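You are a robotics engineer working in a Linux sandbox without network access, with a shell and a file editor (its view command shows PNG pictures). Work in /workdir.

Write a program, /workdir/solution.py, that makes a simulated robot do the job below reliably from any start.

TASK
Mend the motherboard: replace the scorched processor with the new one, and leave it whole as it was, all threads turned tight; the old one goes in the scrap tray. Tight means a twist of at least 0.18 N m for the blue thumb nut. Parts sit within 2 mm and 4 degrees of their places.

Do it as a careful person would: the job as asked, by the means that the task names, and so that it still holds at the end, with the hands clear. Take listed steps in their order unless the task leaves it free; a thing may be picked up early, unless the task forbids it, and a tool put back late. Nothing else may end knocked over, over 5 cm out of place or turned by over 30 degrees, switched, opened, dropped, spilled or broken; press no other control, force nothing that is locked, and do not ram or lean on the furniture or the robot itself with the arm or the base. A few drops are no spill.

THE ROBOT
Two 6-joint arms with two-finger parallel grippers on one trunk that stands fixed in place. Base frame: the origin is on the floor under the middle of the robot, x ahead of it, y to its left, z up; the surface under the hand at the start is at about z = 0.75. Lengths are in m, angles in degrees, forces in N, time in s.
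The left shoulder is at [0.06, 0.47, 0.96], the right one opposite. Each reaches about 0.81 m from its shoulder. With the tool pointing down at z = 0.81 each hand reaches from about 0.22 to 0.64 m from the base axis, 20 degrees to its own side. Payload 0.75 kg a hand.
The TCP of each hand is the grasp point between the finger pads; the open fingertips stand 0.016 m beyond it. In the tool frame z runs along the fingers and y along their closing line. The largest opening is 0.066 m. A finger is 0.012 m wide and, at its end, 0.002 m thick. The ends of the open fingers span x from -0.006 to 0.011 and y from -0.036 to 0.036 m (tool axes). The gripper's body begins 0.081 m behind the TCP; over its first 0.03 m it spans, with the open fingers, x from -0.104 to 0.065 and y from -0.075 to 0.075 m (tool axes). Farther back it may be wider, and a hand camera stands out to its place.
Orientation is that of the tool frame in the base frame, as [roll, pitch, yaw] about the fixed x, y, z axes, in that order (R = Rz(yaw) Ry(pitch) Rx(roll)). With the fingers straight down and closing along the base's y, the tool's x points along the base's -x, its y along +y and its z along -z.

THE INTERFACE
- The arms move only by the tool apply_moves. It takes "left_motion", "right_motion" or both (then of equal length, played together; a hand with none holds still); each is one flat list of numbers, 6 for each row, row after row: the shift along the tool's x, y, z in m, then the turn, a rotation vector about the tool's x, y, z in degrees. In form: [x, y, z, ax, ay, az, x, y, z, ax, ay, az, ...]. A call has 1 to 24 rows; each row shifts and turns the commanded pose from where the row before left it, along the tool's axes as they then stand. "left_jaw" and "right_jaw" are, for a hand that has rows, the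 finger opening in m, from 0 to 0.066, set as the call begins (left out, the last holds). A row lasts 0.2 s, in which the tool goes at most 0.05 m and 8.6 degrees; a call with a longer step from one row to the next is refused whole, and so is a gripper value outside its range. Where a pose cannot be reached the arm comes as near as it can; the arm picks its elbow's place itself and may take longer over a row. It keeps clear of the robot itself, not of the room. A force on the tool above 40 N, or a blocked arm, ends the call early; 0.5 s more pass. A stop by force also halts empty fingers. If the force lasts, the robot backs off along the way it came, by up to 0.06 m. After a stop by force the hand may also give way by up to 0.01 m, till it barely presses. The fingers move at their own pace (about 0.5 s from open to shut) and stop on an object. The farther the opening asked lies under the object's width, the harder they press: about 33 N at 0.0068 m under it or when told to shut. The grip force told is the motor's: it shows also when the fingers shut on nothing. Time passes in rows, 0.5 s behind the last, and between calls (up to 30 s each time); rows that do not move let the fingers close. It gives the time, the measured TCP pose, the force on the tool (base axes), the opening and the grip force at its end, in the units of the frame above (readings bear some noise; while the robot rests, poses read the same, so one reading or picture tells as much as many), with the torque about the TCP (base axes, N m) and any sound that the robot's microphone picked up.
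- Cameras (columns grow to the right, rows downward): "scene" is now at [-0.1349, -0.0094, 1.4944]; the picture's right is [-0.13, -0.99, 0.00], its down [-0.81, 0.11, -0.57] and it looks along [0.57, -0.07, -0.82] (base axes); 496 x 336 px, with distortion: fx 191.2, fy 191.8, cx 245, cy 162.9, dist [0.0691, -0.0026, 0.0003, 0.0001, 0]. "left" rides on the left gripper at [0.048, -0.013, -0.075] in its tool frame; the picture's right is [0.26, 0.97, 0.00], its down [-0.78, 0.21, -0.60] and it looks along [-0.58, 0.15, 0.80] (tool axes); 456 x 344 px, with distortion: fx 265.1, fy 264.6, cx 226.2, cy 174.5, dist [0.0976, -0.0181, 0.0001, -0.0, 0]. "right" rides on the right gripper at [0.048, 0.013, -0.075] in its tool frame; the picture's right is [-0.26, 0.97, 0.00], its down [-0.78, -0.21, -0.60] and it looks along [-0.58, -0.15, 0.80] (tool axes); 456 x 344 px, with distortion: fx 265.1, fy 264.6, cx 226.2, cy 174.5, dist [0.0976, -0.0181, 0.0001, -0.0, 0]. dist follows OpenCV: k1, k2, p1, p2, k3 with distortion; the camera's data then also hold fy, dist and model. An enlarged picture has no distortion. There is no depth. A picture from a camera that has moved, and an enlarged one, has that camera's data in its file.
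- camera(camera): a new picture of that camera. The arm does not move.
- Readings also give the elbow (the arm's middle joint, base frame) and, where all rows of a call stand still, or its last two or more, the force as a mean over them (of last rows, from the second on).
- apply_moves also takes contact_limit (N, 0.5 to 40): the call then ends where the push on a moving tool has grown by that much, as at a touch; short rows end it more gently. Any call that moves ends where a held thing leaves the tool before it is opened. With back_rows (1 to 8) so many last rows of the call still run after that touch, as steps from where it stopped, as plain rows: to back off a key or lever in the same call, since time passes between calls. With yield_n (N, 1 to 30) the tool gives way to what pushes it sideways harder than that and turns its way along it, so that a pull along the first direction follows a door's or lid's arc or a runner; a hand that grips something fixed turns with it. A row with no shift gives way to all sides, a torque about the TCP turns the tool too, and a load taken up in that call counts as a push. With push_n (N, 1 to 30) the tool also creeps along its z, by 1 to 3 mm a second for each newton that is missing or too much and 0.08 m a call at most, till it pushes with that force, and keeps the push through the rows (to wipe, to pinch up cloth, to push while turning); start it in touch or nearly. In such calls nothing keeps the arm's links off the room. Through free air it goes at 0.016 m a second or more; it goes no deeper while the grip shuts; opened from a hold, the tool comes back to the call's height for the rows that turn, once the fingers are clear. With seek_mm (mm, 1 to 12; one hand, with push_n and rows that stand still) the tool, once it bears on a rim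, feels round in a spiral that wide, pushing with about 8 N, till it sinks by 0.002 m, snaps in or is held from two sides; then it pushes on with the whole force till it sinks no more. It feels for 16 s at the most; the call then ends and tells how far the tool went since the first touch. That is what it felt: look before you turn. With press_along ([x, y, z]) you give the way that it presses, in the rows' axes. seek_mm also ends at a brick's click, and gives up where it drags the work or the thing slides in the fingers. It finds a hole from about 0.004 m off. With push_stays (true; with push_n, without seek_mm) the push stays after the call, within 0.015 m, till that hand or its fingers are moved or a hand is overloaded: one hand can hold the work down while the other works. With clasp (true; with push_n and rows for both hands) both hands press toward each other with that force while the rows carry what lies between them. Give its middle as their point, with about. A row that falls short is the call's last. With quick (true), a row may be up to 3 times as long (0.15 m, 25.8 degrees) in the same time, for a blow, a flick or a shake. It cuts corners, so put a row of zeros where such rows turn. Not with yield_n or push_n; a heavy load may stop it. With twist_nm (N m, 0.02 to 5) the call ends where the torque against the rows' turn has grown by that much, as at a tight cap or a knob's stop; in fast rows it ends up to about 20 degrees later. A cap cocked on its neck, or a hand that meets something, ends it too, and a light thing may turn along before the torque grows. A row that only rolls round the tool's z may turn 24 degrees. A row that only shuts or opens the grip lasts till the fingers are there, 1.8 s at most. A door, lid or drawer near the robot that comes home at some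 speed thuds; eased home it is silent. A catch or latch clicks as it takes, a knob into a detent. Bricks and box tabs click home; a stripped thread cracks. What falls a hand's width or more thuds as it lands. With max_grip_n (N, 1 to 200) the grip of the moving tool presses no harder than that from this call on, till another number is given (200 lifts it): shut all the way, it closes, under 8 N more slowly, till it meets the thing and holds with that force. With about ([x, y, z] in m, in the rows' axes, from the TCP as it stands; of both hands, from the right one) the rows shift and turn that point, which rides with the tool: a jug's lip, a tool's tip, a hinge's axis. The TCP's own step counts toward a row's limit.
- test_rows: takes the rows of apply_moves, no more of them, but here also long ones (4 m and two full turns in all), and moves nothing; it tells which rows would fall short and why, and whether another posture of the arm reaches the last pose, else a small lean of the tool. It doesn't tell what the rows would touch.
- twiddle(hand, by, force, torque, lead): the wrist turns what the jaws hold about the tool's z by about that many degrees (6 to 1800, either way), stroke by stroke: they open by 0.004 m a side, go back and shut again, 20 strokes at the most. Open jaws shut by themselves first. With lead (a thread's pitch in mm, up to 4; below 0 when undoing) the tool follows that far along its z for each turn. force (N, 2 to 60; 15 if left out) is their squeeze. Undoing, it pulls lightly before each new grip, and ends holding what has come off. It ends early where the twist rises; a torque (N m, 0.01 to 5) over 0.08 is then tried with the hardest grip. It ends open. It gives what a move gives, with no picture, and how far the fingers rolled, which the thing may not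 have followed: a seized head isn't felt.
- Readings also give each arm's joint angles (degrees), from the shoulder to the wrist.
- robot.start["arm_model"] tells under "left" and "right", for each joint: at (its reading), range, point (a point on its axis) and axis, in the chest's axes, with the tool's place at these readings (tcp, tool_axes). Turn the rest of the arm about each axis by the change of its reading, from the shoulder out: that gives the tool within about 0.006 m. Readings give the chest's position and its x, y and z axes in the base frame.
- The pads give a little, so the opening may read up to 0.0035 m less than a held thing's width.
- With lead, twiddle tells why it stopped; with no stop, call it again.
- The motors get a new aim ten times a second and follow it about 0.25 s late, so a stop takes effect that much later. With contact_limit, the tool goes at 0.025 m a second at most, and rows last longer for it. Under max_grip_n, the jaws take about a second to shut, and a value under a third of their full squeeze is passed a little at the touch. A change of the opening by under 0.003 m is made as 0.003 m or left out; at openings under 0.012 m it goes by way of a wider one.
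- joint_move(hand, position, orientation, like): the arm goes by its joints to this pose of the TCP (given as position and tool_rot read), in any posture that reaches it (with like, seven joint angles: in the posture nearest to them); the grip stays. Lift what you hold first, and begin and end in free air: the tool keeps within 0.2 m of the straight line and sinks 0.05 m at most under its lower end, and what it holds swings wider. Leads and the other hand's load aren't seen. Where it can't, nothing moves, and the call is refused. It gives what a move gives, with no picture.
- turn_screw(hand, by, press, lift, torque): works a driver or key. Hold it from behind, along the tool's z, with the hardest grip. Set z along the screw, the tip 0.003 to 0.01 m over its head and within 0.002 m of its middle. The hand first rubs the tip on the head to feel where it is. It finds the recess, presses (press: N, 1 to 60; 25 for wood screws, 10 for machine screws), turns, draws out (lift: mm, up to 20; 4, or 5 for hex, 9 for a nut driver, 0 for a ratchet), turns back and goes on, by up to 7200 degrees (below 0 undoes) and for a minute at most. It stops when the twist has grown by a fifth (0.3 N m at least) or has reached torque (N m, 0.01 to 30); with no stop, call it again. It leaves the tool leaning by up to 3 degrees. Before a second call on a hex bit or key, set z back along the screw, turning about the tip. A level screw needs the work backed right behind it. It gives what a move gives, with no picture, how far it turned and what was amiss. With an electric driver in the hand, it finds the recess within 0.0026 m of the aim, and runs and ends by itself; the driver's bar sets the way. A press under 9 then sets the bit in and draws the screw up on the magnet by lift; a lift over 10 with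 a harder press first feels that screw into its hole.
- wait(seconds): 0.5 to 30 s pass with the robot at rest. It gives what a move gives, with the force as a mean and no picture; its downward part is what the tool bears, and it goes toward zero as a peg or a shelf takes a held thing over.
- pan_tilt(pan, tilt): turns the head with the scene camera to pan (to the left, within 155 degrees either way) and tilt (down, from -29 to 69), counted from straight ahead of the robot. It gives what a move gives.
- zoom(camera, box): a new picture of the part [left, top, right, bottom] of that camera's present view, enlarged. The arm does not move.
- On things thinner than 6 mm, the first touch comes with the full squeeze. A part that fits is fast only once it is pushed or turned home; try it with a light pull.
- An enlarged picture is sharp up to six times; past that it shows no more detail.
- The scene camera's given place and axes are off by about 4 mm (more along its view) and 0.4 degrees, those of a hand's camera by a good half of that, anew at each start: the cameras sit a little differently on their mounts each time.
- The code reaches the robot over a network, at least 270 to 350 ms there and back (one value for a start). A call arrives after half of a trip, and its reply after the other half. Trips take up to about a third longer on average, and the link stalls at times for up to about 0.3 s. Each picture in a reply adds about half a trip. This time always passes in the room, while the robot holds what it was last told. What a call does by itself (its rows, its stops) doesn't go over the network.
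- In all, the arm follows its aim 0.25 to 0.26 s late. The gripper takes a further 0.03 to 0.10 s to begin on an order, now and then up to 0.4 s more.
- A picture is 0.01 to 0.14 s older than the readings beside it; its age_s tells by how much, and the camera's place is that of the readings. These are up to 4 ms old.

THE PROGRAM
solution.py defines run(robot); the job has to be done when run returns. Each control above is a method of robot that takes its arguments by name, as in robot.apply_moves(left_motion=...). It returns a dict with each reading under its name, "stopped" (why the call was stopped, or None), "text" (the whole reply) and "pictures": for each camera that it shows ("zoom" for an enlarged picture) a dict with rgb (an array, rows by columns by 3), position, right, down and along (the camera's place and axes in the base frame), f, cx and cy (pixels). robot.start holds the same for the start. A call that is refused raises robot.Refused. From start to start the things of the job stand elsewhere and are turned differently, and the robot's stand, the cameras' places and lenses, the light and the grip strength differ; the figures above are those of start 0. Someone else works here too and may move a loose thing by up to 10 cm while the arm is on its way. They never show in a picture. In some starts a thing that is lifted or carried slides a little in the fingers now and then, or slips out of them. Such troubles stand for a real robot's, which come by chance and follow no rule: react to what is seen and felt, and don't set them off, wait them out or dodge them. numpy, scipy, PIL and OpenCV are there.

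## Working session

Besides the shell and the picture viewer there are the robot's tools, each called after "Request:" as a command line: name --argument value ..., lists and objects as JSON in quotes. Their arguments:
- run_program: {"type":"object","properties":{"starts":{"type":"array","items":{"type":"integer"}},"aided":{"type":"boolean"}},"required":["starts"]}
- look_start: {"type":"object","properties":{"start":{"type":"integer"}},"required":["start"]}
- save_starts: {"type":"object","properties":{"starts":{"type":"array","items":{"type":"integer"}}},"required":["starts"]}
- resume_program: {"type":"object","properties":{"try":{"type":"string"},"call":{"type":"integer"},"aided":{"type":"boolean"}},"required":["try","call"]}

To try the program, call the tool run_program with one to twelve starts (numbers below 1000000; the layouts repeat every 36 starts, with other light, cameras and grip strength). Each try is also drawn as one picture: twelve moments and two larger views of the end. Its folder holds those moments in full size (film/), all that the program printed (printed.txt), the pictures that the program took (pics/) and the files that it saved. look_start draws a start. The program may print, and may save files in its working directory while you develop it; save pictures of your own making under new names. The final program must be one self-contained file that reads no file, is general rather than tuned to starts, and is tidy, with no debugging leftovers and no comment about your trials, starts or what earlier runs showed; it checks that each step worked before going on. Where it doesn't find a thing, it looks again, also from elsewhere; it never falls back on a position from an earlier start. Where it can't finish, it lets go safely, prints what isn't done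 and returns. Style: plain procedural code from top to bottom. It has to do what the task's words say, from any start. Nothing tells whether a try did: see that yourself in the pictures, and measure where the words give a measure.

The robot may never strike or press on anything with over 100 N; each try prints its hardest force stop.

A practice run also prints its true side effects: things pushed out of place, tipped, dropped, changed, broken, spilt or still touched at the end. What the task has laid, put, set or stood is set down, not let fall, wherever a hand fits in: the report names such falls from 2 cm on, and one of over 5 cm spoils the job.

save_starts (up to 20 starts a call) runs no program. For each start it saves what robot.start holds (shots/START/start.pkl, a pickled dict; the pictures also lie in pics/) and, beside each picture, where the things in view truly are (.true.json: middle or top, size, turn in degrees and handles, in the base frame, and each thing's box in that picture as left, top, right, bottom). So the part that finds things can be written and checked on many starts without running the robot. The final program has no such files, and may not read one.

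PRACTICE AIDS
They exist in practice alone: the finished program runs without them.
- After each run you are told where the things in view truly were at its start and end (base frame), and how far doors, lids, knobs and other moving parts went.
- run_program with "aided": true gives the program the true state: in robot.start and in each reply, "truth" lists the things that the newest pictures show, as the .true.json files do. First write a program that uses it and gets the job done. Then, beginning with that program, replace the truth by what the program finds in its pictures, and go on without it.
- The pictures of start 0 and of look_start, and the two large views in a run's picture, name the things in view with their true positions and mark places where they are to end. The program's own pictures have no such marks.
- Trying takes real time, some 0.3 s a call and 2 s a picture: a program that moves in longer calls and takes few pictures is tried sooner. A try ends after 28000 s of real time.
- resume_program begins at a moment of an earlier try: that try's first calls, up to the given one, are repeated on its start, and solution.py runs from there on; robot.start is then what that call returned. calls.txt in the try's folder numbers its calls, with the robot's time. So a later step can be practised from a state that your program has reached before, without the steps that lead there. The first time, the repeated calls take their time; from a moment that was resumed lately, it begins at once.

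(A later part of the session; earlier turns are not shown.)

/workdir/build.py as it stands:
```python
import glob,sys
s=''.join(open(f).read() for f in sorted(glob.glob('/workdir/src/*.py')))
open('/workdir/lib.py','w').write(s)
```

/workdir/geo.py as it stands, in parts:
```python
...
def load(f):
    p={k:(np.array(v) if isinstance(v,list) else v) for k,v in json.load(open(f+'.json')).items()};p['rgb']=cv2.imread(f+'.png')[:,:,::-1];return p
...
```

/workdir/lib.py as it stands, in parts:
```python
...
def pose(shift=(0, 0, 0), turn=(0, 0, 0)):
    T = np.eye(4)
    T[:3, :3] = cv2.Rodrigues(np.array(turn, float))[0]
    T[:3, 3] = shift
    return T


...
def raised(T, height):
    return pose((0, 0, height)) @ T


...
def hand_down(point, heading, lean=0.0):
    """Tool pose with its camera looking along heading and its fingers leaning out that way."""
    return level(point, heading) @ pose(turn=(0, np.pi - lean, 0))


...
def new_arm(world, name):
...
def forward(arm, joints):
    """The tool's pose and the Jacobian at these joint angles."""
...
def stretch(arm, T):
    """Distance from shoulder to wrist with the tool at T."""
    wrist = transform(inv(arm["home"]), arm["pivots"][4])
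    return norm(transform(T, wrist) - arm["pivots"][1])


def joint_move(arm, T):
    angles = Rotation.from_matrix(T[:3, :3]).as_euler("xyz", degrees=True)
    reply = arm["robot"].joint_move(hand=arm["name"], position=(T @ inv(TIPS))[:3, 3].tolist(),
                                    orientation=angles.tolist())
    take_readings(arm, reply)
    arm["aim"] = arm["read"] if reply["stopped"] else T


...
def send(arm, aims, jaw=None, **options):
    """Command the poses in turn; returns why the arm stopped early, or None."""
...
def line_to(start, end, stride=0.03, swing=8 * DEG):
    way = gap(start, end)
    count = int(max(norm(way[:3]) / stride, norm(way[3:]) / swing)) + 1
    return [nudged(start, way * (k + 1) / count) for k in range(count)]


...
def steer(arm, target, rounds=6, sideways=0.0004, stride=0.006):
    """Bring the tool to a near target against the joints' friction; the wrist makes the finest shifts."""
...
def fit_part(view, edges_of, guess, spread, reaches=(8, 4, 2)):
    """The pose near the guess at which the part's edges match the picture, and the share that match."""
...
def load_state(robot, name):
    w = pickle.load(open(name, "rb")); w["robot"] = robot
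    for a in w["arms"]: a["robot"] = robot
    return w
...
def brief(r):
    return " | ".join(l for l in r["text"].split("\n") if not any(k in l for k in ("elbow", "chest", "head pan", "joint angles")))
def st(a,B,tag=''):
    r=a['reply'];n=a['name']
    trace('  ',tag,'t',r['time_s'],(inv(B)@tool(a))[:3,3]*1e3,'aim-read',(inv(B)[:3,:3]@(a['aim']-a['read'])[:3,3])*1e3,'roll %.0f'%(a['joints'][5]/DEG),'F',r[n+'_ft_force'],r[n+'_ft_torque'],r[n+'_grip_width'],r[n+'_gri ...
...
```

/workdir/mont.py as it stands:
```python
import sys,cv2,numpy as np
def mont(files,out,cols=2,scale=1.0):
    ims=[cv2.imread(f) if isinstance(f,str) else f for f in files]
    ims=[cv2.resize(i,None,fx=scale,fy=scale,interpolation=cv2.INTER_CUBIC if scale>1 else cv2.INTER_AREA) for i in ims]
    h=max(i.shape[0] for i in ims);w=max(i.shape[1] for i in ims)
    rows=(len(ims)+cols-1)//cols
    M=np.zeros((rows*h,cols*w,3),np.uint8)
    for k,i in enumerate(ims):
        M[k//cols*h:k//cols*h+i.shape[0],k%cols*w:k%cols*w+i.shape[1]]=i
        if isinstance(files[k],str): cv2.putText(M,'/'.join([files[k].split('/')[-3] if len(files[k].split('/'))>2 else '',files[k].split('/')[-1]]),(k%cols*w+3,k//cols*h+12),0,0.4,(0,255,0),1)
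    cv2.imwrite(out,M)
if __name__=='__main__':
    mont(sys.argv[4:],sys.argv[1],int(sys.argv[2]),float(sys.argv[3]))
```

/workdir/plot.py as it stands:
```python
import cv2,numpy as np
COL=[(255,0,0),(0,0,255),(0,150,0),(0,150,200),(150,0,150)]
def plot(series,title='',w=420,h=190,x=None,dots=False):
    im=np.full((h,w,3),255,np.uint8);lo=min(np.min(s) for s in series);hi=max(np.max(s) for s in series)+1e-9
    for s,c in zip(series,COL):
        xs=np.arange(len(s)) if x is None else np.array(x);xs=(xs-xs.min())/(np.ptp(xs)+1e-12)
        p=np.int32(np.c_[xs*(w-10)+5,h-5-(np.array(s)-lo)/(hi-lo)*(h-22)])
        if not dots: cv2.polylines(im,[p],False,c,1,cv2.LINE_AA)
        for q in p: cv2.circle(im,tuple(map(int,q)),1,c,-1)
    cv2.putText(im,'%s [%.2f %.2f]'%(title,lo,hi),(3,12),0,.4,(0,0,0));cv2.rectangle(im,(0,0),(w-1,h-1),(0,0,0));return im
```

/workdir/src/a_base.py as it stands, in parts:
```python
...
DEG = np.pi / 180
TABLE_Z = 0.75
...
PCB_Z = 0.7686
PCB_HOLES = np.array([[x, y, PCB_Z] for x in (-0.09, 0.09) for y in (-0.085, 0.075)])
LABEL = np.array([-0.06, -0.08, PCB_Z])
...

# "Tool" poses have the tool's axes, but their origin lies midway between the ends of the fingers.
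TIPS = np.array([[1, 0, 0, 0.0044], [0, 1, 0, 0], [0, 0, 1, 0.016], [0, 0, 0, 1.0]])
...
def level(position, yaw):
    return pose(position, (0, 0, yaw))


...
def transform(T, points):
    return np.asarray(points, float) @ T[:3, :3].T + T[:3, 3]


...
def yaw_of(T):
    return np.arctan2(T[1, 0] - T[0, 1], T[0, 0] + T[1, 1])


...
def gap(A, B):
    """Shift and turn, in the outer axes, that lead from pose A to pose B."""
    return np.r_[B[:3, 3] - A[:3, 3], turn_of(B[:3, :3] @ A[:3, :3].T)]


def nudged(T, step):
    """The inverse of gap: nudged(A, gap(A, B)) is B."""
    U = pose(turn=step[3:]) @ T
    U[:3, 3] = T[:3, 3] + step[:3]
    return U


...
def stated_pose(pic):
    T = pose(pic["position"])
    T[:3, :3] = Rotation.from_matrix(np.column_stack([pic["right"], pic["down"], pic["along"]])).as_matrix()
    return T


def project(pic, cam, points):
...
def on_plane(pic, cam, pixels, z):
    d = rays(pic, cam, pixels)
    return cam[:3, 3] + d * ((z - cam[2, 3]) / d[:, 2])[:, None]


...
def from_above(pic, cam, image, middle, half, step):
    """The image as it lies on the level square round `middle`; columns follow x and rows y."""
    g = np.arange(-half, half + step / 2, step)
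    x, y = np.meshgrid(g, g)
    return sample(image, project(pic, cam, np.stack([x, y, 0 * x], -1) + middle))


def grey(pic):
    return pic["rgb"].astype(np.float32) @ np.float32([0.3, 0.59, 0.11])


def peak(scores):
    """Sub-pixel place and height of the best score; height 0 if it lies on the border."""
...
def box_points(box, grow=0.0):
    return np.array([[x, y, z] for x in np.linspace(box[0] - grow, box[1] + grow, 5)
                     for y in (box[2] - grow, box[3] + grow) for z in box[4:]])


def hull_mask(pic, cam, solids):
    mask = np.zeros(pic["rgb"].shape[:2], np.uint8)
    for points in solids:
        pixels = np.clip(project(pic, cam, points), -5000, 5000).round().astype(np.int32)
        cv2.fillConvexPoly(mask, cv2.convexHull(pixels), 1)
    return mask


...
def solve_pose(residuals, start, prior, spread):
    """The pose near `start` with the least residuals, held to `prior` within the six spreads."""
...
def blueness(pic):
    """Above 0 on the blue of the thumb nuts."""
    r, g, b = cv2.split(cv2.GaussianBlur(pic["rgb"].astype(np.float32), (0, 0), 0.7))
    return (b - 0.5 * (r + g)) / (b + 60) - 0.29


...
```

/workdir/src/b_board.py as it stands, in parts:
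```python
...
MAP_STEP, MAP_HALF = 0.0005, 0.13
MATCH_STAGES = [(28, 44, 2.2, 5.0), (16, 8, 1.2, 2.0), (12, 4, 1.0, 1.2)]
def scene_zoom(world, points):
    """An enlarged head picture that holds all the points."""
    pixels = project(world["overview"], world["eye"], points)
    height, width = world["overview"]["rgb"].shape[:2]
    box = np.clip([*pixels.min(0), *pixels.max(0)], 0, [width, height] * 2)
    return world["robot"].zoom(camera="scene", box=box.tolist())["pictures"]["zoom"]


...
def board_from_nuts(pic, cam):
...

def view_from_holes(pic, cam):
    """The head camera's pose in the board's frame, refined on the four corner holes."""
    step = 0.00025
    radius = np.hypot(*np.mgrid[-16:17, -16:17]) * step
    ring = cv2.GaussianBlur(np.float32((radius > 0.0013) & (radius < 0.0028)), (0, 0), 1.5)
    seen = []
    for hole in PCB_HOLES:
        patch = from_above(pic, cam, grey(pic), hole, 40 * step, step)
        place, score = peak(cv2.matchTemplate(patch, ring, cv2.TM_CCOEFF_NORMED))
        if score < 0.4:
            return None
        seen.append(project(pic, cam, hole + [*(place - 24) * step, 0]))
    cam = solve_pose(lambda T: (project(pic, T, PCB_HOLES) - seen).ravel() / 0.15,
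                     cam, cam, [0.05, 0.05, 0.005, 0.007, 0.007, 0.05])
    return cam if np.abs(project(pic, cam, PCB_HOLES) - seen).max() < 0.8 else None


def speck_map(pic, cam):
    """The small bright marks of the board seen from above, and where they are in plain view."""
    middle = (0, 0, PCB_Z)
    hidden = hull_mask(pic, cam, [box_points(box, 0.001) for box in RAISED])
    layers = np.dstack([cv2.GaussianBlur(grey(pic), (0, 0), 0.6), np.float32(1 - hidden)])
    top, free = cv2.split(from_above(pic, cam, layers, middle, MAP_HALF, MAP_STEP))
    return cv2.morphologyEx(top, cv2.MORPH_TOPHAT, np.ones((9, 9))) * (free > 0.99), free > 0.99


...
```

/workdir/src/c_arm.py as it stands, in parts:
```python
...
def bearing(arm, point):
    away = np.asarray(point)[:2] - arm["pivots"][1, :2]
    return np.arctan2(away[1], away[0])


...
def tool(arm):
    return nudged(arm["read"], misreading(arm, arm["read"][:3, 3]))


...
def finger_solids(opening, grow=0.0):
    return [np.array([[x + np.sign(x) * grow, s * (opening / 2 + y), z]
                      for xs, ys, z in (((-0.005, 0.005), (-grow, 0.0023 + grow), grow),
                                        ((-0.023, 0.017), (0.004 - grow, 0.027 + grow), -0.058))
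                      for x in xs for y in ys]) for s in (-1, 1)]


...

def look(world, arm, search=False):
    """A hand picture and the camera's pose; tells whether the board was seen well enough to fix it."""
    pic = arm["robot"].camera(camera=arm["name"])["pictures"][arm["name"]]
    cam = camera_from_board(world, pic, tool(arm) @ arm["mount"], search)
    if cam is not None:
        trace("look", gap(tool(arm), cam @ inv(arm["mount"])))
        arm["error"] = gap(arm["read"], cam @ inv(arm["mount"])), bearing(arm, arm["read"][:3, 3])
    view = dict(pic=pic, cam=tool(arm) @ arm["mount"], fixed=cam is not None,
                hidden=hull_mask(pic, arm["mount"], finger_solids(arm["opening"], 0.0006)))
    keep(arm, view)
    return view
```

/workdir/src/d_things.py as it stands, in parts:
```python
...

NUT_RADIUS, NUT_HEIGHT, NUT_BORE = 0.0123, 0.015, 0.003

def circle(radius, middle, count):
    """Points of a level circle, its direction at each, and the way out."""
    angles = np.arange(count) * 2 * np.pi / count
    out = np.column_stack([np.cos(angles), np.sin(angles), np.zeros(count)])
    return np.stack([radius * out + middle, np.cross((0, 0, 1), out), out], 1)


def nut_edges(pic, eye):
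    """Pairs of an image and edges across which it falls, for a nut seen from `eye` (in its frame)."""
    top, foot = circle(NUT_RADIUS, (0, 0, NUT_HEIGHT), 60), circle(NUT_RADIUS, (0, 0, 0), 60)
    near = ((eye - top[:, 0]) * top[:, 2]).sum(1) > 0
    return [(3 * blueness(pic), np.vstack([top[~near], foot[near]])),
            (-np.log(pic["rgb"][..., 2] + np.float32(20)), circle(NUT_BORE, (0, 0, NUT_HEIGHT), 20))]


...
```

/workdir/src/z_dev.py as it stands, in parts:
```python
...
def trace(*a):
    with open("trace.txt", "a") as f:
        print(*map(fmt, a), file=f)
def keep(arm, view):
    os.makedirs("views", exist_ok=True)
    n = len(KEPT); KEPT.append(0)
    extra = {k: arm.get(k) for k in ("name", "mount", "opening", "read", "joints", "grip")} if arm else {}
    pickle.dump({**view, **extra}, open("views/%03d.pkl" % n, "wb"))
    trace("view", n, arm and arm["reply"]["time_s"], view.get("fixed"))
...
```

View /workdir/pics/m1.png

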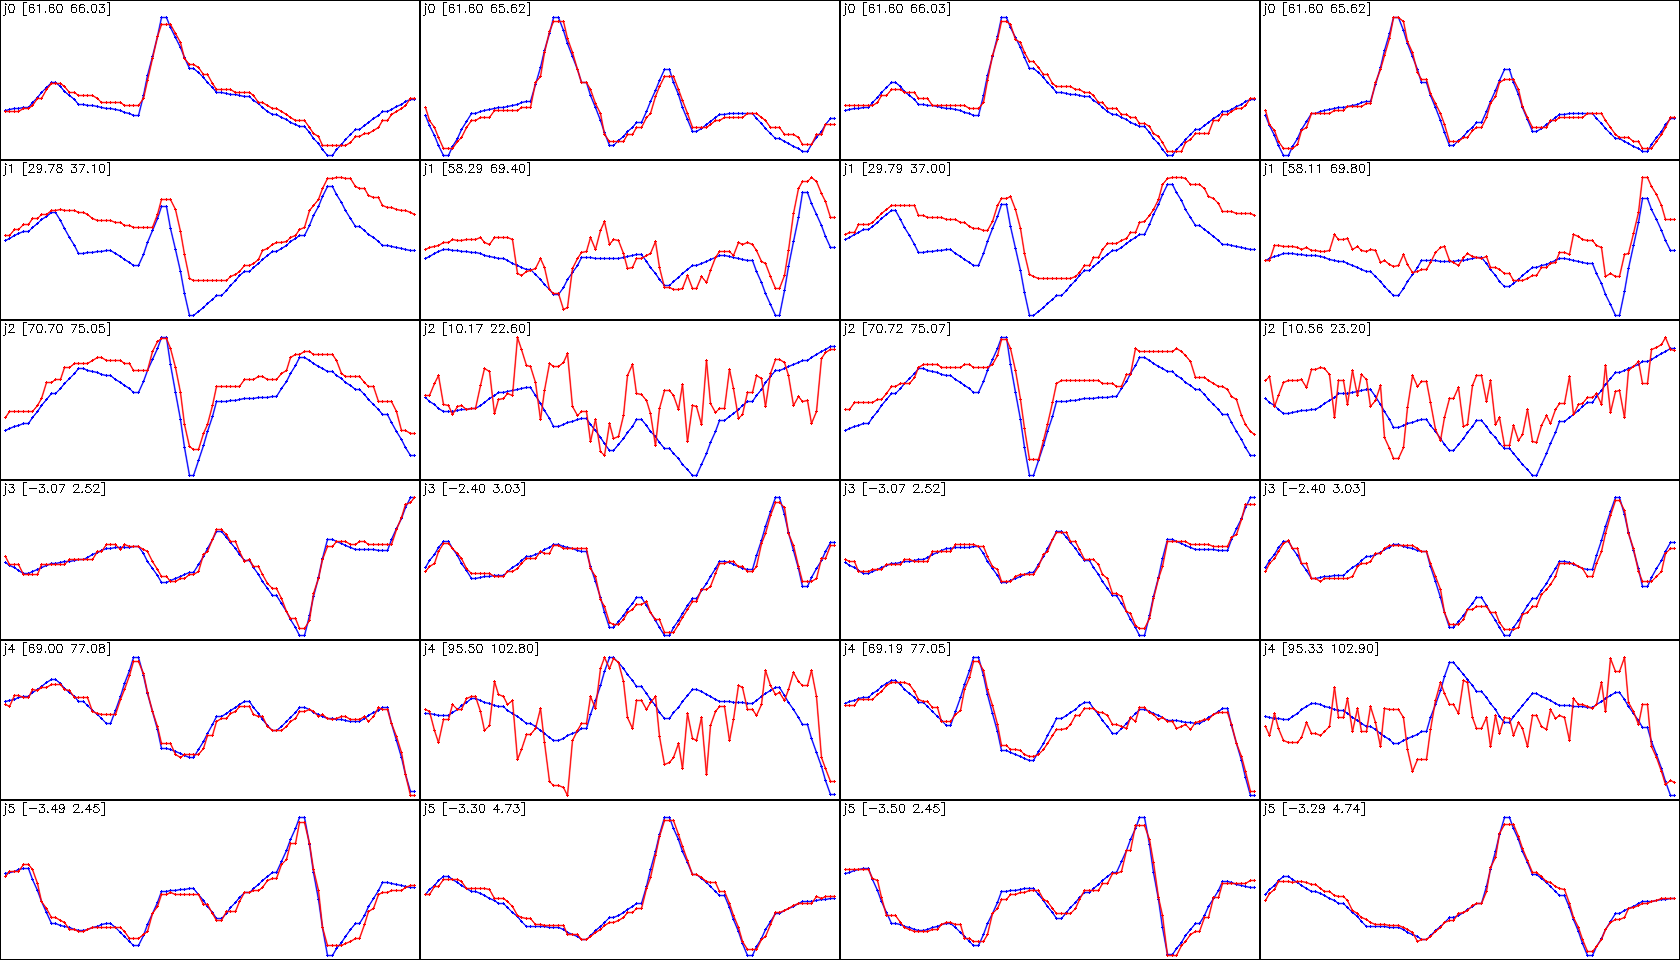

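```bash
cd /workdir && python3 - <<'EOF'
a=open('src/a_base.py').read()
i=a.index('PCB_HOLES =');j=a.index('# "Tool" poses')
a=a[:i]+'''PCB = (-0.1, 0.1, -0.095, 0.085, PCB_Z, PCB_Z)
SCREWS = np.array([[x, y, PCB_Z + 0.0009] for x in (-0.09, 0.09) for y in (-0.085, 0.075)])
LABEL = np.array([-0.06, -0.08, PCB_Z])
STUD_X = 0.066
STUD_TOP = 0.794
NUT_TOP = 0.801
FITTINGS = [(-0.069, 0.069, -0.068, -0.052, PCB_Z, 0.772), (-0.05, 0.046, 0.042, 0.064, PCB_Z, 0.778),
            (-0.067, 0.071, 0.066, 0.081, PCB_Z, 0.779), (-0.03, 0.03, -0.026, 0.026, PCB_Z, 0.778)]
COOLER = [(-0.03, 0.03, -0.027, 0.027, 0.779, 0.814), (-0.077, 0.077, -0.012, 0.012, 0.783, 0.786),
          (-0.077, -0.055, -0.011, 0.011, 0.786, NUT_TOP), (0.055, 0.077, -0.011, 0.011, 0.786, NUT_TOP)]

'''+a[j:]
open('src/a_base.py','w').write(a)
b=open('src/b_board.py').read()
b=b.replace('PCB_HOLES','SCREWS').replace('view_from_holes','view_from_screws').replace('four corner holes','four corner screws').replace('for hole in','for screw in').replace('grey(pic), hole,','grey(pic), screw,').replace('cam, hole +','cam, screw +')
i=b.index('def speck_map')
b=b[:i]+'''def speck_map(world, view, cam):
    """The small bright marks of the board seen from above, and where they are in plain view."""
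    pic = view["pic"]
    hidden = view["hidden"] | hull_mask(pic, cam, [box_points(box, 0.001) for box in world["raised"]])
    layers = np.dstack([cv2.GaussianBlur(grey(pic), (0, 0), 0.6), np.float32(1 - hidden)])
    top, free = cv2.split(from_above(pic, cam, layers, (0, 0, PCB_Z), MAP_HALF, MAP_STEP))
    return cv2.morphologyEx(top, cv2.MORPH_TOPHAT, np.ones((9, 9))) * (free > 0.99), free > 0.99


def match_specks(world, view, cam, size, reach, blur):
    """Points of the board's print and the pixels at which this view shows them."""
    known, known_free = world["specks"]
    seen, seen_free = speck_map(world, view, cam)
    free = known_free & seen_free
    known, seen = (cv2.GaussianBlur(m * (free | (reach > 20)), (0, 0), blur) for m in (known, seen))
    zero, span, wide = round(MAP_HALF / MAP_STEP), np.arange(-size, size + 1), size + reach
    points, shifts = [], []
    for i in range(zero - 180 + size, zero + 161 - size, size * 2 // 3):
        for j in range(zero - 190 + size, zero + 191 - size, size * 2 // 3):
            window = np.s_[i - size:i + size + 1, j - size:j + size + 1]
            patch = known[window]
            if free[window].mean() < 0.5 or patch.std() < 2.5:
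                continue
            area = seen[i - wide:i + wide + 1, j - wide:j + wide + 1]
            place, score = peak(cv2.matchTemplate(area, patch, cv2.TM_CCOEFF_NORMED))
            if score > (0.4 if reach > 20 else 0.65):
                w = np.maximum(patch - patch.mean(), 0) ** 2
                middle = np.array([j + w.sum(0) @ span / w.sum(), i + w.sum(1) @ span / w.sum()])
                points.append([*(middle - zero) * MAP_STEP, PCB_Z])
                shifts.append([*(place - reach) * MAP_STEP, 0])
    points, shifts = np.reshape(points, (-1, 3)), np.reshape(shifts, (-1, 3))
    return points, project(view["pic"], cam, points + shifts)


def match_board(world, view, cam, guess, spread, stages):
    """The camera's pose in the board's frame, and how many patches of the print agree with it."""
    pic = view["pic"]
    for size, reach, blur, tolerance in stages:
        points, pixels = match_specks(world, view, cam, size, reach, blur)
        if len(points) < 4:
            return cam, 0
        now = project(pic, cam, points)
        slopes = np.stack([(project(pic, nudged(cam, s / 100), points) - now) * 100 for s in np.diag(spread)], -1)
        picks = np.random.default_rng(0).integers(len(points), size=(300, 4))
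        picks[:100, 1:] = picks[:100, :1]
        A, b = slopes[picks].reshape(300, 8, 6), (pixels - now)[picks].reshape(300, 8, 1)
        At = A.transpose(0, 2, 1)
        tries = np.linalg.solve(At @ A + tolerance * np.eye(6), At @ b)[..., 0]
        agree = norm(np.einsum("nij,kj->kni", slopes, tries) - (pixels - now), axis=2) < tolerance
        good = agree[np.argmax(agree.sum(1) - 0.2 * (tries ** 2).sum(1))]
        if good.sum() < 3:
            return cam, 0
        cam = solve_pose(lambda T: (project(pic, T, points[good]) - pixels[good]).ravel() / (0.6 * tolerance),
                         cam, guess, spread)
    return cam, good.sum() * (good.mean() > 0.6)


def camera_from_board(world, view, search):
    """A hand camera's true pose, or None; with search, the view's own may be several degrees off."""
    guess = inv(world["board"]) @ view["cam"]
    spread = [0.01] * 3 + [3 * DEG] * 3 if search else [0.003] * 3 + [0.3 * DEG, 0.3 * DEG, DEG]
    tries = [(guess, MATCH_STAGES[1:]), (guess, MATCH_STAGES)]
    if search:
        tries += [(nudged(guess, [0, 0, 0, 0.08 * np.cos(a), 0.08 * np.sin(a), 0]), MATCH_STAGES)
                  for a in np.arange(6) * np.pi / 3]
    for start, stages in tries:
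        cam, count = match_board(world, view, start, guess, spread, stages)
        if count >= 8 and norm(gap(start, cam) * [1, 1, 1, 0.1, 0.1, 0.1]) > 0.002:
            cam, count = match_board(world, view, cam, guess, spread, MATCH_STAGES[1:])
        view["count"] = count  # trace(
        if count >= (70 if search else 20):
            return world["board"] @ cam
    return None


def map_board(world):
    """Photograph the board from the head, update its place and add what shows to the map of its print."""
    view = dict(pic=scene_zoom(world, transform(world["board"], box_points(PCB, 0.004))), hidden=0)
    cam = view_from_screws(view["pic"], inv(world["board"]) @ world["eye"])
    keep(None, dict(view, cam=cam))
    if cam is None:
        return False
    seen, free = speck_map(world, view, cam)
    if "specks" in world:
        known, known_free = world["specks"]
        world["specks"] = np.where(known_free, known, seen), known_free | free
        moved = world["eye"] @ inv(cam)
        middle = on_plane(view["pic"], world["eye"], project(view["pic"], cam, (0, 0, PCB_Z)), PCB_Z)[0]
        world["board"] = level(middle * [1, 1, 0], yaw_of(moved))
    else:
        world.update(eye=world["board"] @ cam, specks=(seen, free))
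    return True


def find_board(world):
    robot = world["robot"]
    world["raised"] = FITTINGS + COOLER
    for pan, tilt in ((0, 52), (0, 46), (20, 52), (-20, 52)):
        robot.pan_tilt(pan=pan, tilt=tilt)
        robot.wait(seconds=0.5)
        world["overview"] = robot.camera(camera="scene")["pictures"]["scene"]
        eye = world["eye"] = stated_pose(world["overview"])
        area = transform(level((0, 0, 0), pan * DEG), box_points((0.22, 0.7, -0.45, 0.45, TABLE_Z, TABLE_Z)))
        board = board_from_nuts(scene_zoom(world, area), eye)
        if board is not None:
            world["board"] = board_from_nuts(scene_zoom(world, transform(board, box_points(PCB))), eye)
            if world["board"] is not None and map_board(world):
                return
    raise RuntimeError("the motherboard was not found")
'''
open('src/b_board.py','w').write(b)
c=open('src/c_arm.py').read()
i=c.index('def look(')
c=c[:i]+'''def look(world, arm, search=False):
    """A hand picture and the camera's pose; tells whether the board was seen well enough to fix it."""
    pic = arm["robot"].camera(camera=arm["name"])["pictures"][arm["name"]]
    view = dict(pic=pic, cam=tool(arm) @ arm["mount"],
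                hidden=hull_mask(pic, arm["mount"], finger_solids(arm["opening"], 0.0006)))
    cam = camera_from_board(world, view, search)
    view["fixed"] = cam is not None
    if view["fixed"]:
        trace("look", view["count"], gap(tool(arm), cam @ inv(arm["mount"])))
        arm["error"] = gap(arm["read"], cam @ inv(arm["mount"])), bearing(arm, arm["read"][:3, 3])
        view["cam"] = cam
    keep(arm, view, world)
    return view
'''
open('src/c_arm.py','w').write(c)
z=open('src/z_dev.py').read()
z=z.replace("def keep(arm, view):","def keep(arm, view, world=None):").replace('''    pickle.dump({**view, **extra}''','''    if world: extra.update(board=world["board"], raised=world["raised"])
    pickle.dump({**view, **extra}''')
open('src/z_dev.py','w').write(z)
d=open('src/d_things.py').read()
d=d.replace("NUT_RADIUS, NUT_HEIGHT, NUT_BORE = 0.0123, 0.015, 0.003","NUT_RADIUS, NUT_HEIGHT, NUT_COLLAR, NUT_BORE = 0.0123, 0.015, 0.004, 0.0033").replace("circle(NUT_RADIUS, (0, 0, 0), 60)","circle(NUT_RADIUS, (0, 0, NUT_COLLAR), 60)").replace("3 * blueness(pic)","pic[\"rgb\"] @ np.float32([-0.5, -0.5, 1]) / 70")
open('src/d_things.py','w').write(d)
EOF
python3 build.py; ls runs/012_start33/pics | head -20; cat runs/012_start33/pics/*zoom.json | head -c 900
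```

```text
000_left.json
000_left.png
000_right.json
000_right.png
000_scene.json
000_scene.png
003_left.json
003_left.png
006_left.json
006_left.png
011_right.json
011_right.png
013_right.json
013_right.png
018_scene.json
018_scene.png
019_zoom.json
019_zoom.png
020_zoom.json
020_zoom.png
{"position": [-0.1312, 0.0001, 1.4984], "right": [0.0012, -1.0, 0.0], "down": [-0.7886, -0.0009, -0.6149], "along": [0.6149, 0.0007, -0.7886], "f": 442.8, "cx": 247.4, "cy": 153.5, "age_s": 0.08}{"position": [-0.1312, 0.0001, 1.4984], "right": [0.0012, -1.0, 0.0], "down": [-0.7886, -0.0009, -0.6149], "along": [0.6149, 0.0007, -0.7886], "f": 1589.4, "cx": 472.3, "cy": 115.9, "age_s": 0.075}{"position": [0.3809, 0.1916, 0.8841], "right": [0.0996, 0.995, -0.0046], "down": [0.8117, -0.0786, 0.5788], "along": [0.5755, -0.0614, -0.8155], "f": 616.5, "cx": 208.0, "cy": 172.1, "age_s": 0.078}
```

```bash
cd /workdir && cat > solution.py <<'EOF'
import sys;sys.path.insert(0,'/workdir')
from lib import *
def run(robot):
    world=load_state(robot,'/workdir/runs/013_start33/state.pkl');world['raised']=FITTINGS+COOLER[:2]
    B=world['board'];a,b=world['arms'];h=yaw_of(B)+np.pi/2
    G=inv(hand_down((0,0,0.002),0))
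    def see():
        nonlocal G
        v=look(world,a)
        T,s=fit_part(v,nut_edges,tool(a)@G,[.003]*3+[.05,.05,.01],(12,4,2));G=inv(tool(a))@T;trace('nut',s,inv(B)@T,G[:3,3]*1e3);return T
    S=np.array([-0.0661,-0.0007,0])
    for off,mode in(((0,0),'seek'),((.002,0),'seek'),((0,-.0025),'seek'),((0,0),'own'),((.002,0),'own'),((0,-.0025),'own')):
        trace('=====',off,mode)
        for z in(0.81,0.798,0.798):
            see()
            T=hand_down(transform(B,S+[*off,z]),h,-1.18*DEG);T[:3,3]-=T[:3,:3]@G[:3,3]
            steer(a,T,3)
        see();st(a,B,'above')
        send(a,line_to(a['aim'],raised(a['aim'],a['read'][2,3]-a['aim'][2,3]-0.004),0.002));st(a,B,'down');see()
        if mode=='seek':
            send(a,[a['aim']]*3,push_n=4,seek_mm=4);trace(brief(a['reply']).split('right_grip_force')[1]);a['aim']=a['read']
            st(a,B,'seek');see()
        else:
            A=a['aim'];W=forward(a,a['joints'])[1][:,3:]
            for r in(.002,.004):
                send(a,[nudged(A,W@np.linalg.solve(W[[0,1,5]],[r*np.cos(t),r*np.sin(t),0])) for t in np.arange(12)*np.pi/4]+[A]);st(a,B,'wig');see()
        send(a,line_to(a['aim'],raised(a['aim'],0.035),0.005));st(a,B,'up')
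EOF
```

```text
(no output)
```

Request:
resume_program --try "013_start33" --call 143 --aided true

```text
start 33: the program ran to its end; ended at 375 s after 108 calls; force stops 0; side effects: sink nut is still touched; picture: runs/015_start33/film.png
truly, at the start (base frame, m): returned motherboard middle [0.399, 0.124, 0.772], turned -108.0 degrees; new processor middle [0.356, 0.32, 0.759], turned -148.0 degrees; heat sink middle [0.404, 0.122, 0.797], turned -108.0 degrees; blue thumb nut middle [0.425, 0.185, 0.794], turned -108.0 degrees; blue thumb nut middle [0.384, 0.06, 0.794], turned -108.0 degrees; scrap tray top [0.443, -0.138, 0.754], turned -106.0 degrees; scrap tray middle [0.443, -0.138, 0.761], turned -106.0 degrees; processor holder middle [0.399, 0.344, 0.76], turned -92.0 degrees; processor change leaflet middle [0.678, 0.062, 0.883], turned -82.0 degrees
truly, at the end (base frame, m): returned motherboard middle [0.394, 0.129, 0.772], turned -105.0 degrees; new processor middle [0.356, 0.32, 0.759], turned -148.0 degrees; heat sink middle [0.399, 0.128, 0.797], turned -105.0 degrees; blue thumb nut middle [0.411, 0.195, 0.816], turned -16.0 degrees; blue thumb nut middle [0.382, 0.064, 0.794], turned -105.0 degrees; scrap tray top [0.443, -0.138, 0.754], turned -106.0 degrees; processor holder middle [0.399, 0.344, 0.76], turned -92.0 degrees; processor change leaflet middle [0.678, 0.062, 0.883], turned -82.0 degrees; scrap tray middle [0.443, -0.138, 0.761], turned -106.0 degrees; folded yellow t-shirt middle [0.577, -0.426, 0.779], turned -89.0 degrees
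```

```bash
cd /workdir && grep -v "^steer\|^view" runs/015_start33/trace.txt | cut -c1-330
```

```text
===== (0, 0) seek
look 58 [4.0 -0.6 -1.7|0.0 0.1 -0.2]
nut 1 <-67.2 8.3 844.6 yaw 91.1 tilt 0.3> [ 0.24 -0.17 -1.47]
look 139 [-1.3 1.4 -0.2|-0.1 -0.4 0.2]
nut 1 <-67.4 -4.0 808.1 yaw 90.1 tilt 0.2> [ 0.42 -0.22 -2.02]
look 132 [-0.4 -0.0 0.1|0.0 -0.1 0.1]
nut 1 <-64.5 0.5 798.0 yaw 89.9 tilt 0.1> [ 0.47 -0.19 -2.09]
look 145 [0.3 -0.0 0.3|0.1 0.0 -0.0]
nut 1 <-66.4 -1.3 796.5 yaw 89.9 tilt 0.6> [ 0.48 -0.16 -2.09]
   above t 221.6 [-66.55  -0.86 794.38] aim-read [-0.1   6.27 11.82] roll 17 F [5.5, -4.8, -1.1] [0.16, 0.3, 0.04] 0.0243 33 
   down t 224.7 [-66.02   3.96 793.47] aim-read [-0.63  1.46 -3.09] roll 17 F [0.1, 0.9, 12.6] [0.21, 0.4, 0.01] 0.0243 32.9 
look 118 [-0.1 -0.1 -0.5|-0.0 -0.1 -0.0]
nut 1 <-65.7 3.2 795.0 yaw 89.9 tilt 1.5> [ 0.66 -0.19 -2.04]
: 0.0 | left joints allow a turn about the tool's z of: [190.0, -150.0] | the left tool went since the first touch: [0.0088, -0.0045, -0.0068] | stopped in row 3 (left hand): it sank and bears again, or is held from two sides; the commanded pose is now the measured one
   seek t 236.7 [-64.64  14.22 785.71] aim-read [0. 0. 0.] roll 17 F [2.8, -2.2, 3.4] [0.11, -0.17, 0.01] 0.0243 33.2 stopped in row 3 (left hand): it sank and bears again, or is held from two sides; the commanded pose is now the measured one
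look 80 [-0.2 -0.4 0.3|0.1 0.0 -0.1]
nut 1 <-64.0 12.5 788.2 yaw 90.4 tilt 10.6> [ 1.66 -0.19 -2.18]
   up t 239.7 [-66.22   9.81 809.84] aim-read [ 1.98  4.33 11.19] roll 17 F [0.8, -1.2, -8.1] [-0.24, -0.22, -0.01] 0.0243 32.9 
===== (0.002, 0) seek
look 77 [-0.1 0.0 0.1|0.0 -0.1 0.0]
nut 1 <-66.0 8.2 812.1 yaw 90.4 tilt 11.7> [ 1.56 -0.23 -2.04]
look 118 [0.2 0.2 -0.0|0.0 0.1 -0.0]
nut 1 <-63.7 -1.1 811.0 yaw 90.0 tilt 11.9> [ 1.57 -0.22 -2.04]
look 141 [-0.1 0.2 -0.4|0.0 -0.0 0.1]
nut 1 <-65.0 -1.5 795.4 yaw 90.0 tilt 12.3> [ 1.67 -0.19 -2.16]
look 136 [0.1 -0.7 0.2|-0.0 -0.0 -0.3]
nut 1 <-62.9 -0.8 797.6 yaw 89.8 tilt 12.3> [ 1.68 -0.19 -2.2 ]
   above t 251.9 [-63.07   0.83 795.35] aim-read [1.46 3.22 4.46] roll 17 F [-3.3, 2.4, -3.7] [-0.07, -0.21, -0.01] 0.0243 33.4 
   down t 254.3 [-61.26   4.29 794.97] aim-read [-0.36 -0.23 -3.61] roll 16 F [3.2, -2.1, 2.2] [0.28, 0.22, -0.03] 0.0243 33.5 
look 117 [0.1 0.6 -0.0|0.0 0.0 0.3]
nut 1 <-61.7 2.6 797.1 yaw 89.7 tilt 11.3> [ 1.61 -0.18 -2.1 ]
: 0.2 | left joints allow a turn about the tool's z of: [190.0, -150.0] | the left tool went since the first touch: [0.0039, -0.0049, -0.0053] | stopped in row 3 (left hand): it sank and bears again, or is held from two sides; the commanded pose is now the measured one
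   seek t 266.2 [-57.91  11.23 786.2 ] aim-read [0. 0. 0.] roll 17 F [2.1, -1.9, 2.5] [0.07, -0.21, -0.05] 0.0243 32.6 stopped in row 3 (left hand): it sank and bears again, or is held from two sides; the commanded pose is now the measured one
look 88 [-0.2 -0.1 0.0|-0.0 -0.0 0.0]
nut 1 <-57.6 9.1 788.6 yaw 89.9 tilt 13.7> [ 1.99 -0.17 -2.36]
   up t 269.2 [-58.09   6.48 809.63] aim-read [ 0.32  4.63 11.59] roll 17 F [0.3, -0.4, -7.4] [-0.28, -0.22, 0.02] 0.0243 33.2 
===== (0, -0.0025) seek
look 95 [0.2 -0.2 0.5|-0.0 -0.1 -0.1]
nut 1 <-57.9 4.8 812.4 yaw 89.7 tilt 14.7> [ 1.87 -0.11 -2.2 ]
look 112 [-0.2 0.2 -0.5|0.0 0.0 0.0]
nut 1 <-66.6 -1.8 812.7 yaw 90.4 tilt 14.7> [ 1.91 -0.12 -2.24]
look 149 [0.5 -0.0 -0.2|0.0 0.0 0.0]
nut 1 <-66.0 -3.8 796.0 yaw 89.9 tilt 15.3> [ 2.   -0.11 -2.34]
look 150 [-0.2 0.0 0.1|-0.0 -0.0 -0.0]
nut 1 <-66.6 -4.0 796.3 yaw 90.0 tilt 15.4> [ 2.   -0.12 -2.32]
   above t 280.9 [-66.7   -2.09 793.88] aim-read [0.53 1.59 3.05] roll 16 F [6.1, -5.9, -1.7] [0.14, 0.32, 0.08] 0.0243 33.4 
   down t 283.2 [-65.99   0.98 793.51] aim-read [-0.18 -1.47 -3.63] roll 16 F [-0.2, 0.6, 3.1] [0.17, 0.31, 0.07] 0.0243 33 
look 136 [-0.3 -0.2 0.2|0.0 0.0 0.0]
nut 0.9839 <-65.6 -1.2 796.1 yaw 90.0 tilt 14.7> [ 2.02 -0.1  -2.36]
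: 0.0 | left joints allow a turn about the tool's z of: [190.0, -150.0] | the left tool went since the first touch: [-0.0003, 0.0008, -0.0042]
   seek t 301.5 [-65.56   1.75 788.81] aim-read [0. 0. 0.] roll 17 F [19.3, -11.6, 2.9] [0.2, 0.29, 0.05] 0.024 33 
look 132 [0.4 0.1 -0.2|-0.0 -0.1 0.0]
nut 1 <-65.8 -1.9 793.3 yaw 90.5 tilt 1.7> [ 3.86 -0.04 -4.81]
   up t 304.6 [-60.78 -17.47 803.82] aim-read [-5.03 19.54 19.79] roll 18 F [1.0, -0.9, -7.5] [-0.15, -0.3, -0.04] 0.024 33 
===== (0, 0) own
look 181 [7.1 -4.9 0.6|-0.4 0.3 -2.8]
nut 1 <-58.4 -12.4 809.1 yaw 86.8 tilt 0.6> [ 3.39 -0.11 -4.53]
look 95 [0.2 -0.6 -0.6|0.0 -0.2 0.0]
nut 1 <-65.0 1.6 813.5 yaw 90.2 tilt 2.3> [ 3.37 -0.15 -4.51]
look 129 [0.1 0.0 -0.1|0.1 -0.1 -0.1]
nut 1 <-66.3 -0.5 797.1 yaw 89.8 tilt 1.5> [ 3.4  -0.08 -4.56]
look 130 [-0.1 0.0 -0.1|0.1 -0.0 0.0]
nut 1 <-66.3 -0.5 797.1 yaw 89.8 tilt 1.6> [ 3.4  -0.08 -4.58]
   above t 312.1 [-66.38   2.75 792.43] aim-read [-7.59 14.19  5.24] roll 19 F [-4.3, 2.2, 3.2] [-0.21, -0.27, 0.03] 0.024 33 
   down t 315.1 [-66.25   1.87 788.76] aim-read [-7.71 15.07 -0.33] roll 19 F [-0.2, -0.1, 13.3] [0.26, 0.45, 0.0] 0.024 32.9 
look 135 [-0.3 -0.2 0.3|0.1 0.0 0.0]
nut 1 <-65.9 -1.8 793.6 yaw 89.8 tilt 1.9> [ 3.64 -0.09 -4.46]
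   wig t 319.1 [-65.99   1.74 788.8 ] aim-read [-7.74 15.01 -0.11] roll 20 F [1.1, -1.9, 13.7] [0.3, 0.32, -0.07] 0.024 33.5 
look 134 [0.0 0.0 -0.1|0.0 -0.0 0.0]
nut 0.9831 <-65.9 -1.8 793.5 yaw 89.9 tilt 2.2> [ 3.67 -0.11 -4.7 ]
   wig t 323.1 [-66.03   1.81 788.14] aim-read [-7.72 14.96  0.5 ] roll 20 F [-8.9, 7.1, 11.4] [0.2, -0.09, -0.09] 0.024 33.1 
look 134 [0.0 -0.1 0.0|0.0 0.0 0.0]
nut 1 <-65.9 -1.9 793.5 yaw 89.9 tilt 1.7> [ 3.84 -0.07 -5.24]
   up t 326.1 [-67.84  -3.99 803.43] aim-read [-5.88 20.81 20.21] roll 20 F [0.4, -0.5, -8.0] [-0.13, -0.33, -0.05] 0.024 33.1 
===== (0.002, 0) own
look 157 [0.5 0.5 0.1|0.0 0.0 -0.0]
nut 1 <-68.3 -7.1 808.9 yaw 90.0 tilt 1.6> [ 3.76 -0.06 -5.19]
look 103 [-0.7 -0.6 0.2|-0.0 -0.0 -0.0]
nut 1 <-62.2 1.0 813.4 yaw 90.1 tilt 2.1> [ 3.75 -0.06 -5.15]
look 125 [0.2 0.4 -0.7|0.1 -0.0 0.0]
nut 1 <-65.7 -0.6 797.9 yaw 90.4 tilt 2.4> [ 3.79 -0.06 -5.24]
look 129 [0.3 -0.1 0.1|0.0 0.0 0.1]
nut 1 <-64.1 -0.5 797.4 yaw 89.9 tilt 1.5> [ 3.79 -0.06 -5.22]
   above t 336.9 [-64.16   3.1  792.03] aim-read [-4.78 16.51  6.84] roll 19 F [-10.0, 7.1, 1.5] [-0.18, -0.3, 0.02] 0.024 33.2 
   down t 339.5 [-63.63   4.53 789.69] aim-read [-5.31 15.07 -1.66] roll 19 F [-3.2, 3.4, 12.5] [0.3, 0.36, -0.01] 0.024 33.5 
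look 124 [-0.0 -0.2 0.2|0.1 -0.0 -0.1]
nut 1 <-63.4 0.7 795.2 yaw 89.8 tilt 0.6> [ 3.99 -0.08 -5.23]
   wig t 343.6 [-62.58   7.76 788.92] aim-read [-6.19 11.89 -0.68] roll 20 F [-4.1, 3.5, 10.0] [-0.01, -0.16, -0.08] 0.024 32.6 
look 105 [-0.1 -0.0 -0.1|0.0 0.0 0.0]
nut 0.9831 <-62.4 3.2 794.3 yaw 90.0 tilt 6.6> [ 4.43 -0.16 -5.44]
   wig t 347.6 [-62.53   7.6  788.45] aim-read [-6.19 11.91 -0.29] roll 20 F [-5.4, 4.3, 7.5] [-0.11, -0.31, -0.08] 0.024 32.8 
look 105 [0.0 0.1 0.0|-0.0 -0.0 -0.1]
nut 1 <-62.5 3.1 794.0 yaw 90.0 tilt 9.6> [ 4.56 -0.09 -5.43]
   up t 350.6 [-64.82  -0.06 803.61] aim-read [-3.95 19.56 19.6 ] roll 20 F [1.2, 0.1, -7.6] [-0.12, -0.35, -0.06] 0.024 32.8 
===== (0, -0.0025) own
look 131 [0.3 -0.0 0.7|-0.1 -0.0 0.0]
nut 0.9828 <-64.7 -4.0 810.0 yaw 90.0 tilt 10.0> [ 4.44 -0.13 -5.43]
look 118 [-0.3 0.4 -0.4|0.0 0.1 0.0]
nut 1 <-66.2 -3.2 809.9 yaw 89.9 tilt 8.3> [ 4.43 -0.07 -5.39]
look 138 [0.1 -0.0 -0.5|0.0 0.0 -0.0]
nut 1 <-66.2 -3.5 796.7 yaw 90.0 tilt 8.4> [ 4.48 -0.1  -5.47]
look 139 [0.4 -0.4 0.0|-0.0 -0.1 0.0]
nut 1 <-66.4 -3.8 796.8 yaw 90.3 tilt 8.5> [ 4.5  -0.08 -5.52]
   above t 361.1 [-66.46   0.57 791.15] aim-read [-5.74 17.82  8.77] roll 19 F [-3.2, 2.5, 0.9] [0.14, 0.3, 0.0] 0.024 33.5 
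   down t 363.9 [-65.67   4.35 787.17] aim-read [-6.54 14.03 -0.01] roll 19 F [1.4, -1.2, 13.9] [0.25, 0.45, 0.07] 0.024 33 
look 128 [-0.6 0.3 0.4|0.0 0.1 0.0]
nut 1 <-65.8 -1.9 793.3 yaw 90.3 tilt 1.8> [ 5.54  0.03 -5.73]
   wig t 367.9 [-65.74   3.64 787.49] aim-read [-6.56 14.03  0.09] roll 19 F [-5.4, 3.9, 10.9] [0.23, -0.1, -0.04] 0.024 33.3 
look 128 [0.0 0.0 -0.0|0.0 0.0 -0.0]
nut 1 <-65.8 -1.8 793.4 yaw 90.3 tilt 1.8> [ 5.53 -0.01 -5.87]
   wig t 371.9 [-65.88   3.72 787.16] aim-read [-6.46 13.98  0.4 ] roll 20 F [-7.2, 5.5, 8.6] [0.28, 0.03, -0.07] 0.024 32.6 
look 128 [0.1 -0.1 -0.3|0.0 -0.0 0.0]
nut 1 <-65.8 -1.8 793.3 yaw 90.4 tilt 2.2> [ 5.65  0.03 -6.44]
   up t 374.9 [-67.53  -2.23 803.16] aim-read [-4.74 20.02 19.12] roll 20 F [0.4, 0.1, -7.5] [-0.15, -0.28, -0.03] 0.024 33.3 
```

```bash
cd /workdir && cat > t14.py <<'EOF'
from lib import *
from plot import plot
import mont,glob
L=[]
for d in sorted(glob.glob('runs/014*')):
    log=pickle.load(open(d+'/log.pkl','rb'));L+=[log[:90]]
out=[]
for l in L:
  for j in range(6):
        c=np.array([x[1][j] for x in l]);q=np.array([x[3][j] for x in l]);tau=np.array([(x[5].T@np.r_[x[4][:3],np.array(x[4][3:])+np.cross([0,0,.016],x[4][:3])])[j] for x in l])
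        k=np.polyfit(tau,q-c,1)
        print(j,'K %.0f  e0 %.2f resid %.2f'%(1/k[0],k[1]/DEG,(q-c-np.polyval(k,tau)).std()/DEG),'tau range',np.percentile(tau,[5,50,95]))
        out.append(plot([(q-c)/DEG],'j%d e vs tau'%j,h=200,w=280,x=tau,dots=True))
  for j in range(6):
        q=np.array([x[3][j] for x in l]);tau=np.array([(x[5].T@np.r_[x[4][:3],np.array(x[4][3:])+np.cross([0,0,.016],x[4][:3])])[j] for x in l])
        out.append(plot([tau[1:]],'j%d tau vs dq'%j,h=200,w=280,x=np.clip(np.diff(q)/DEG,-.5,.5),dots=True))
mont.mont(out,'pics/m1.png',6,1)
EOF
python3 t14.py
```

```text
0 K 402  e0 0.03 resid 0.17 tau range [-0.42  0.1   0.47]
1 K 137  e0 1.02 resid 0.43 tau range [-2.01  0.17  2.77]
2 K 2012  e0 0.38 resid 0.21 tau range [-3.05 -0.2   2.51]
3 K 444  e0 0.05 resid 0.16 tau range [-0.2   0.01  0.24]
4 K 2059  e0 0.01 resid 0.23 tau range [-2.65 -0.28  2.04]
5 K 23  e0 -0.06 resid 0.22 tau range [-0.05 -0.    0.04]
0 K 257  e0 0.05 resid 0.13 tau range [-0.53  0.05  0.46]
1 K 145  e0 0.93 resid 0.47 tau range [-1.41  0.43  2.73]
2 K 1074  e0 0.40 resid 0.28 tau range [-3.16 -0.1   3.29]
3 K 207  e0 0.06 resid 0.13 tau range [-0.19 -0.01  0.24]
4 K 1255  e0 0.00 resid 0.32 tau range [-2.63 -0.12  2.24]
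5 K 2611  e0 -0.03 resid 0.22 tau range [-0.06  0.    0.06]
```

View /workdir/pics/m1.png

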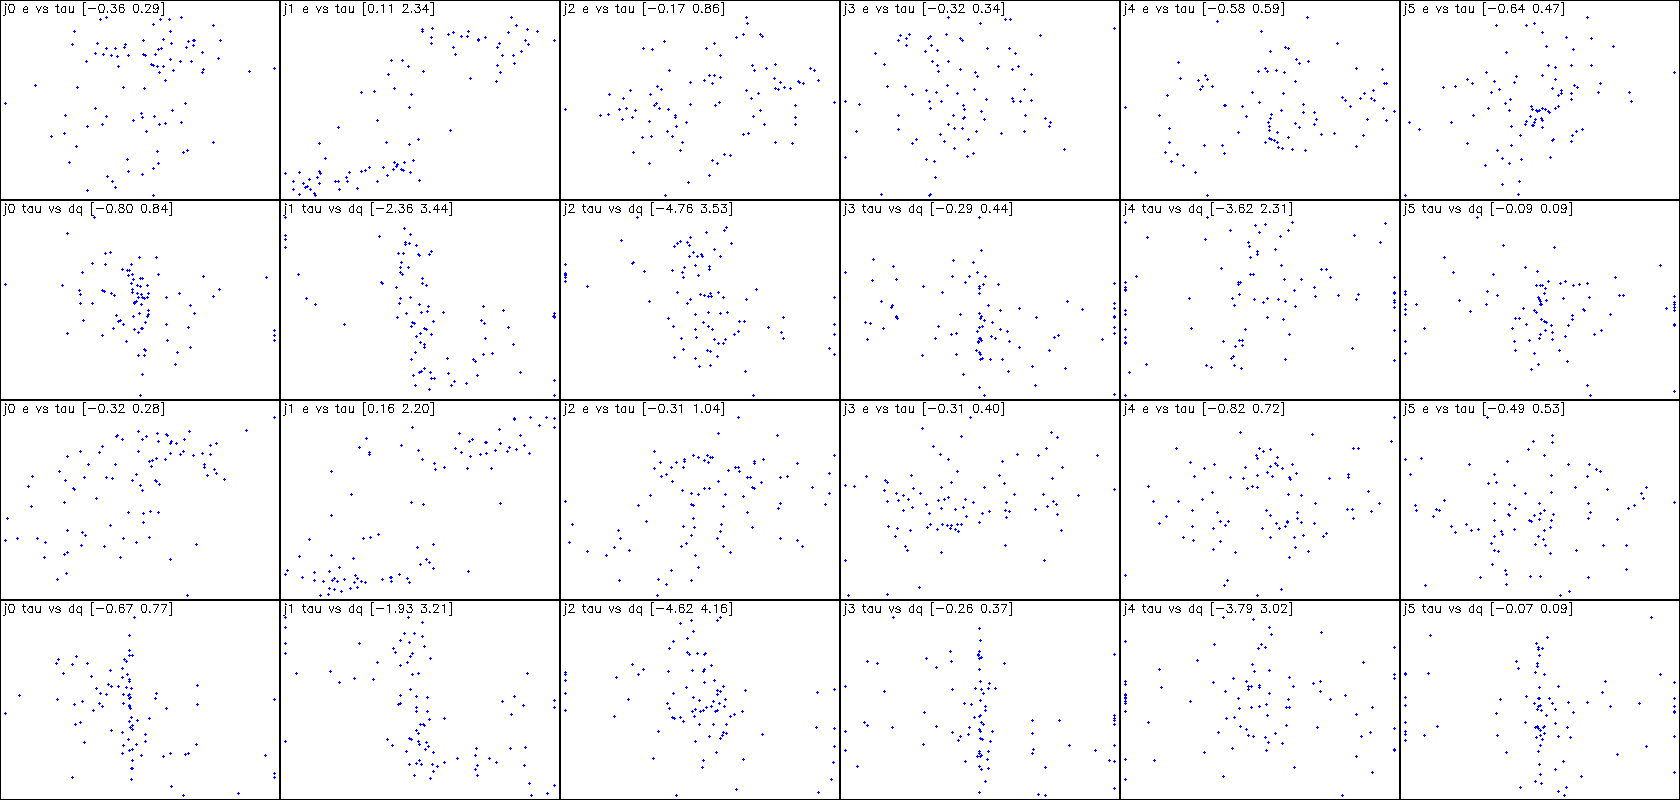

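```bash
cd /workdir && cat > solution.py <<'EOF'
import sys;sys.path.insert(0,'/workdir')
from lib import *
def run(robot):
    world=dict(robot=robot)
    a=new_arm(world,'left')
    robot.joint_move(hand='right',position=[0.25,-0.55,1.05],orientation=[180,0,180])
    b=-1.1;r=.595;T=hand_down(a['pivots'][1]*[1,1,0]+[r*np.cos(b),r*np.sin(b),.82],b,-1.18*DEG)
    joint_move(a,raised(T,.03));send(a,line_to(a['aim'],T,.01))
    R=level((0,0,0),-b)[:3,:3]
    def series(tag,f,n=10,**o):
        out=[]
        for k in range(n):
            s=send(a,f(k),**o)
            if s: trace(s)
            g=gap(a['aim'],a['read']);out.append(np.r_[R@g[:3]*1e3,R@g[3:]/DEG,a['joints'][2]/DEG,(stretch(a,a['read'])-stretch(a,a['aim']))*1e3])
        trace(tag)
        for n,o in zip(('rad','tan','z  ','rr ','rt ','rz ','elb','str'),np.array(out).T): trace('  ',n,' '.join('%5.1f'%v for v in o))
    series('zero',lambda k:[T]*2)
    series('tan out-back 0.3',lambda k:[T@pose((0,.0003,0)),T,T])
    series('tan out-back 3',lambda k:[T@pose((0,.003,0)),T,T])
    series('roll out-back',lambda k:[T@pose(turn=(0,0,.05)),T,T])
    series('tan out-back 3 contact',lambda k:[T@pose((0,.003,0)),T,T],contact_limit=40)
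    series('tan out-back 3 yield',lambda k:[T@pose((0,.003,0)),T,T],yield_n=30)
    series('ramp tan .25',lambda k:[T@pose((0,.00025*k,0))]*2,20)
EOF
```

```text
(no output)
```

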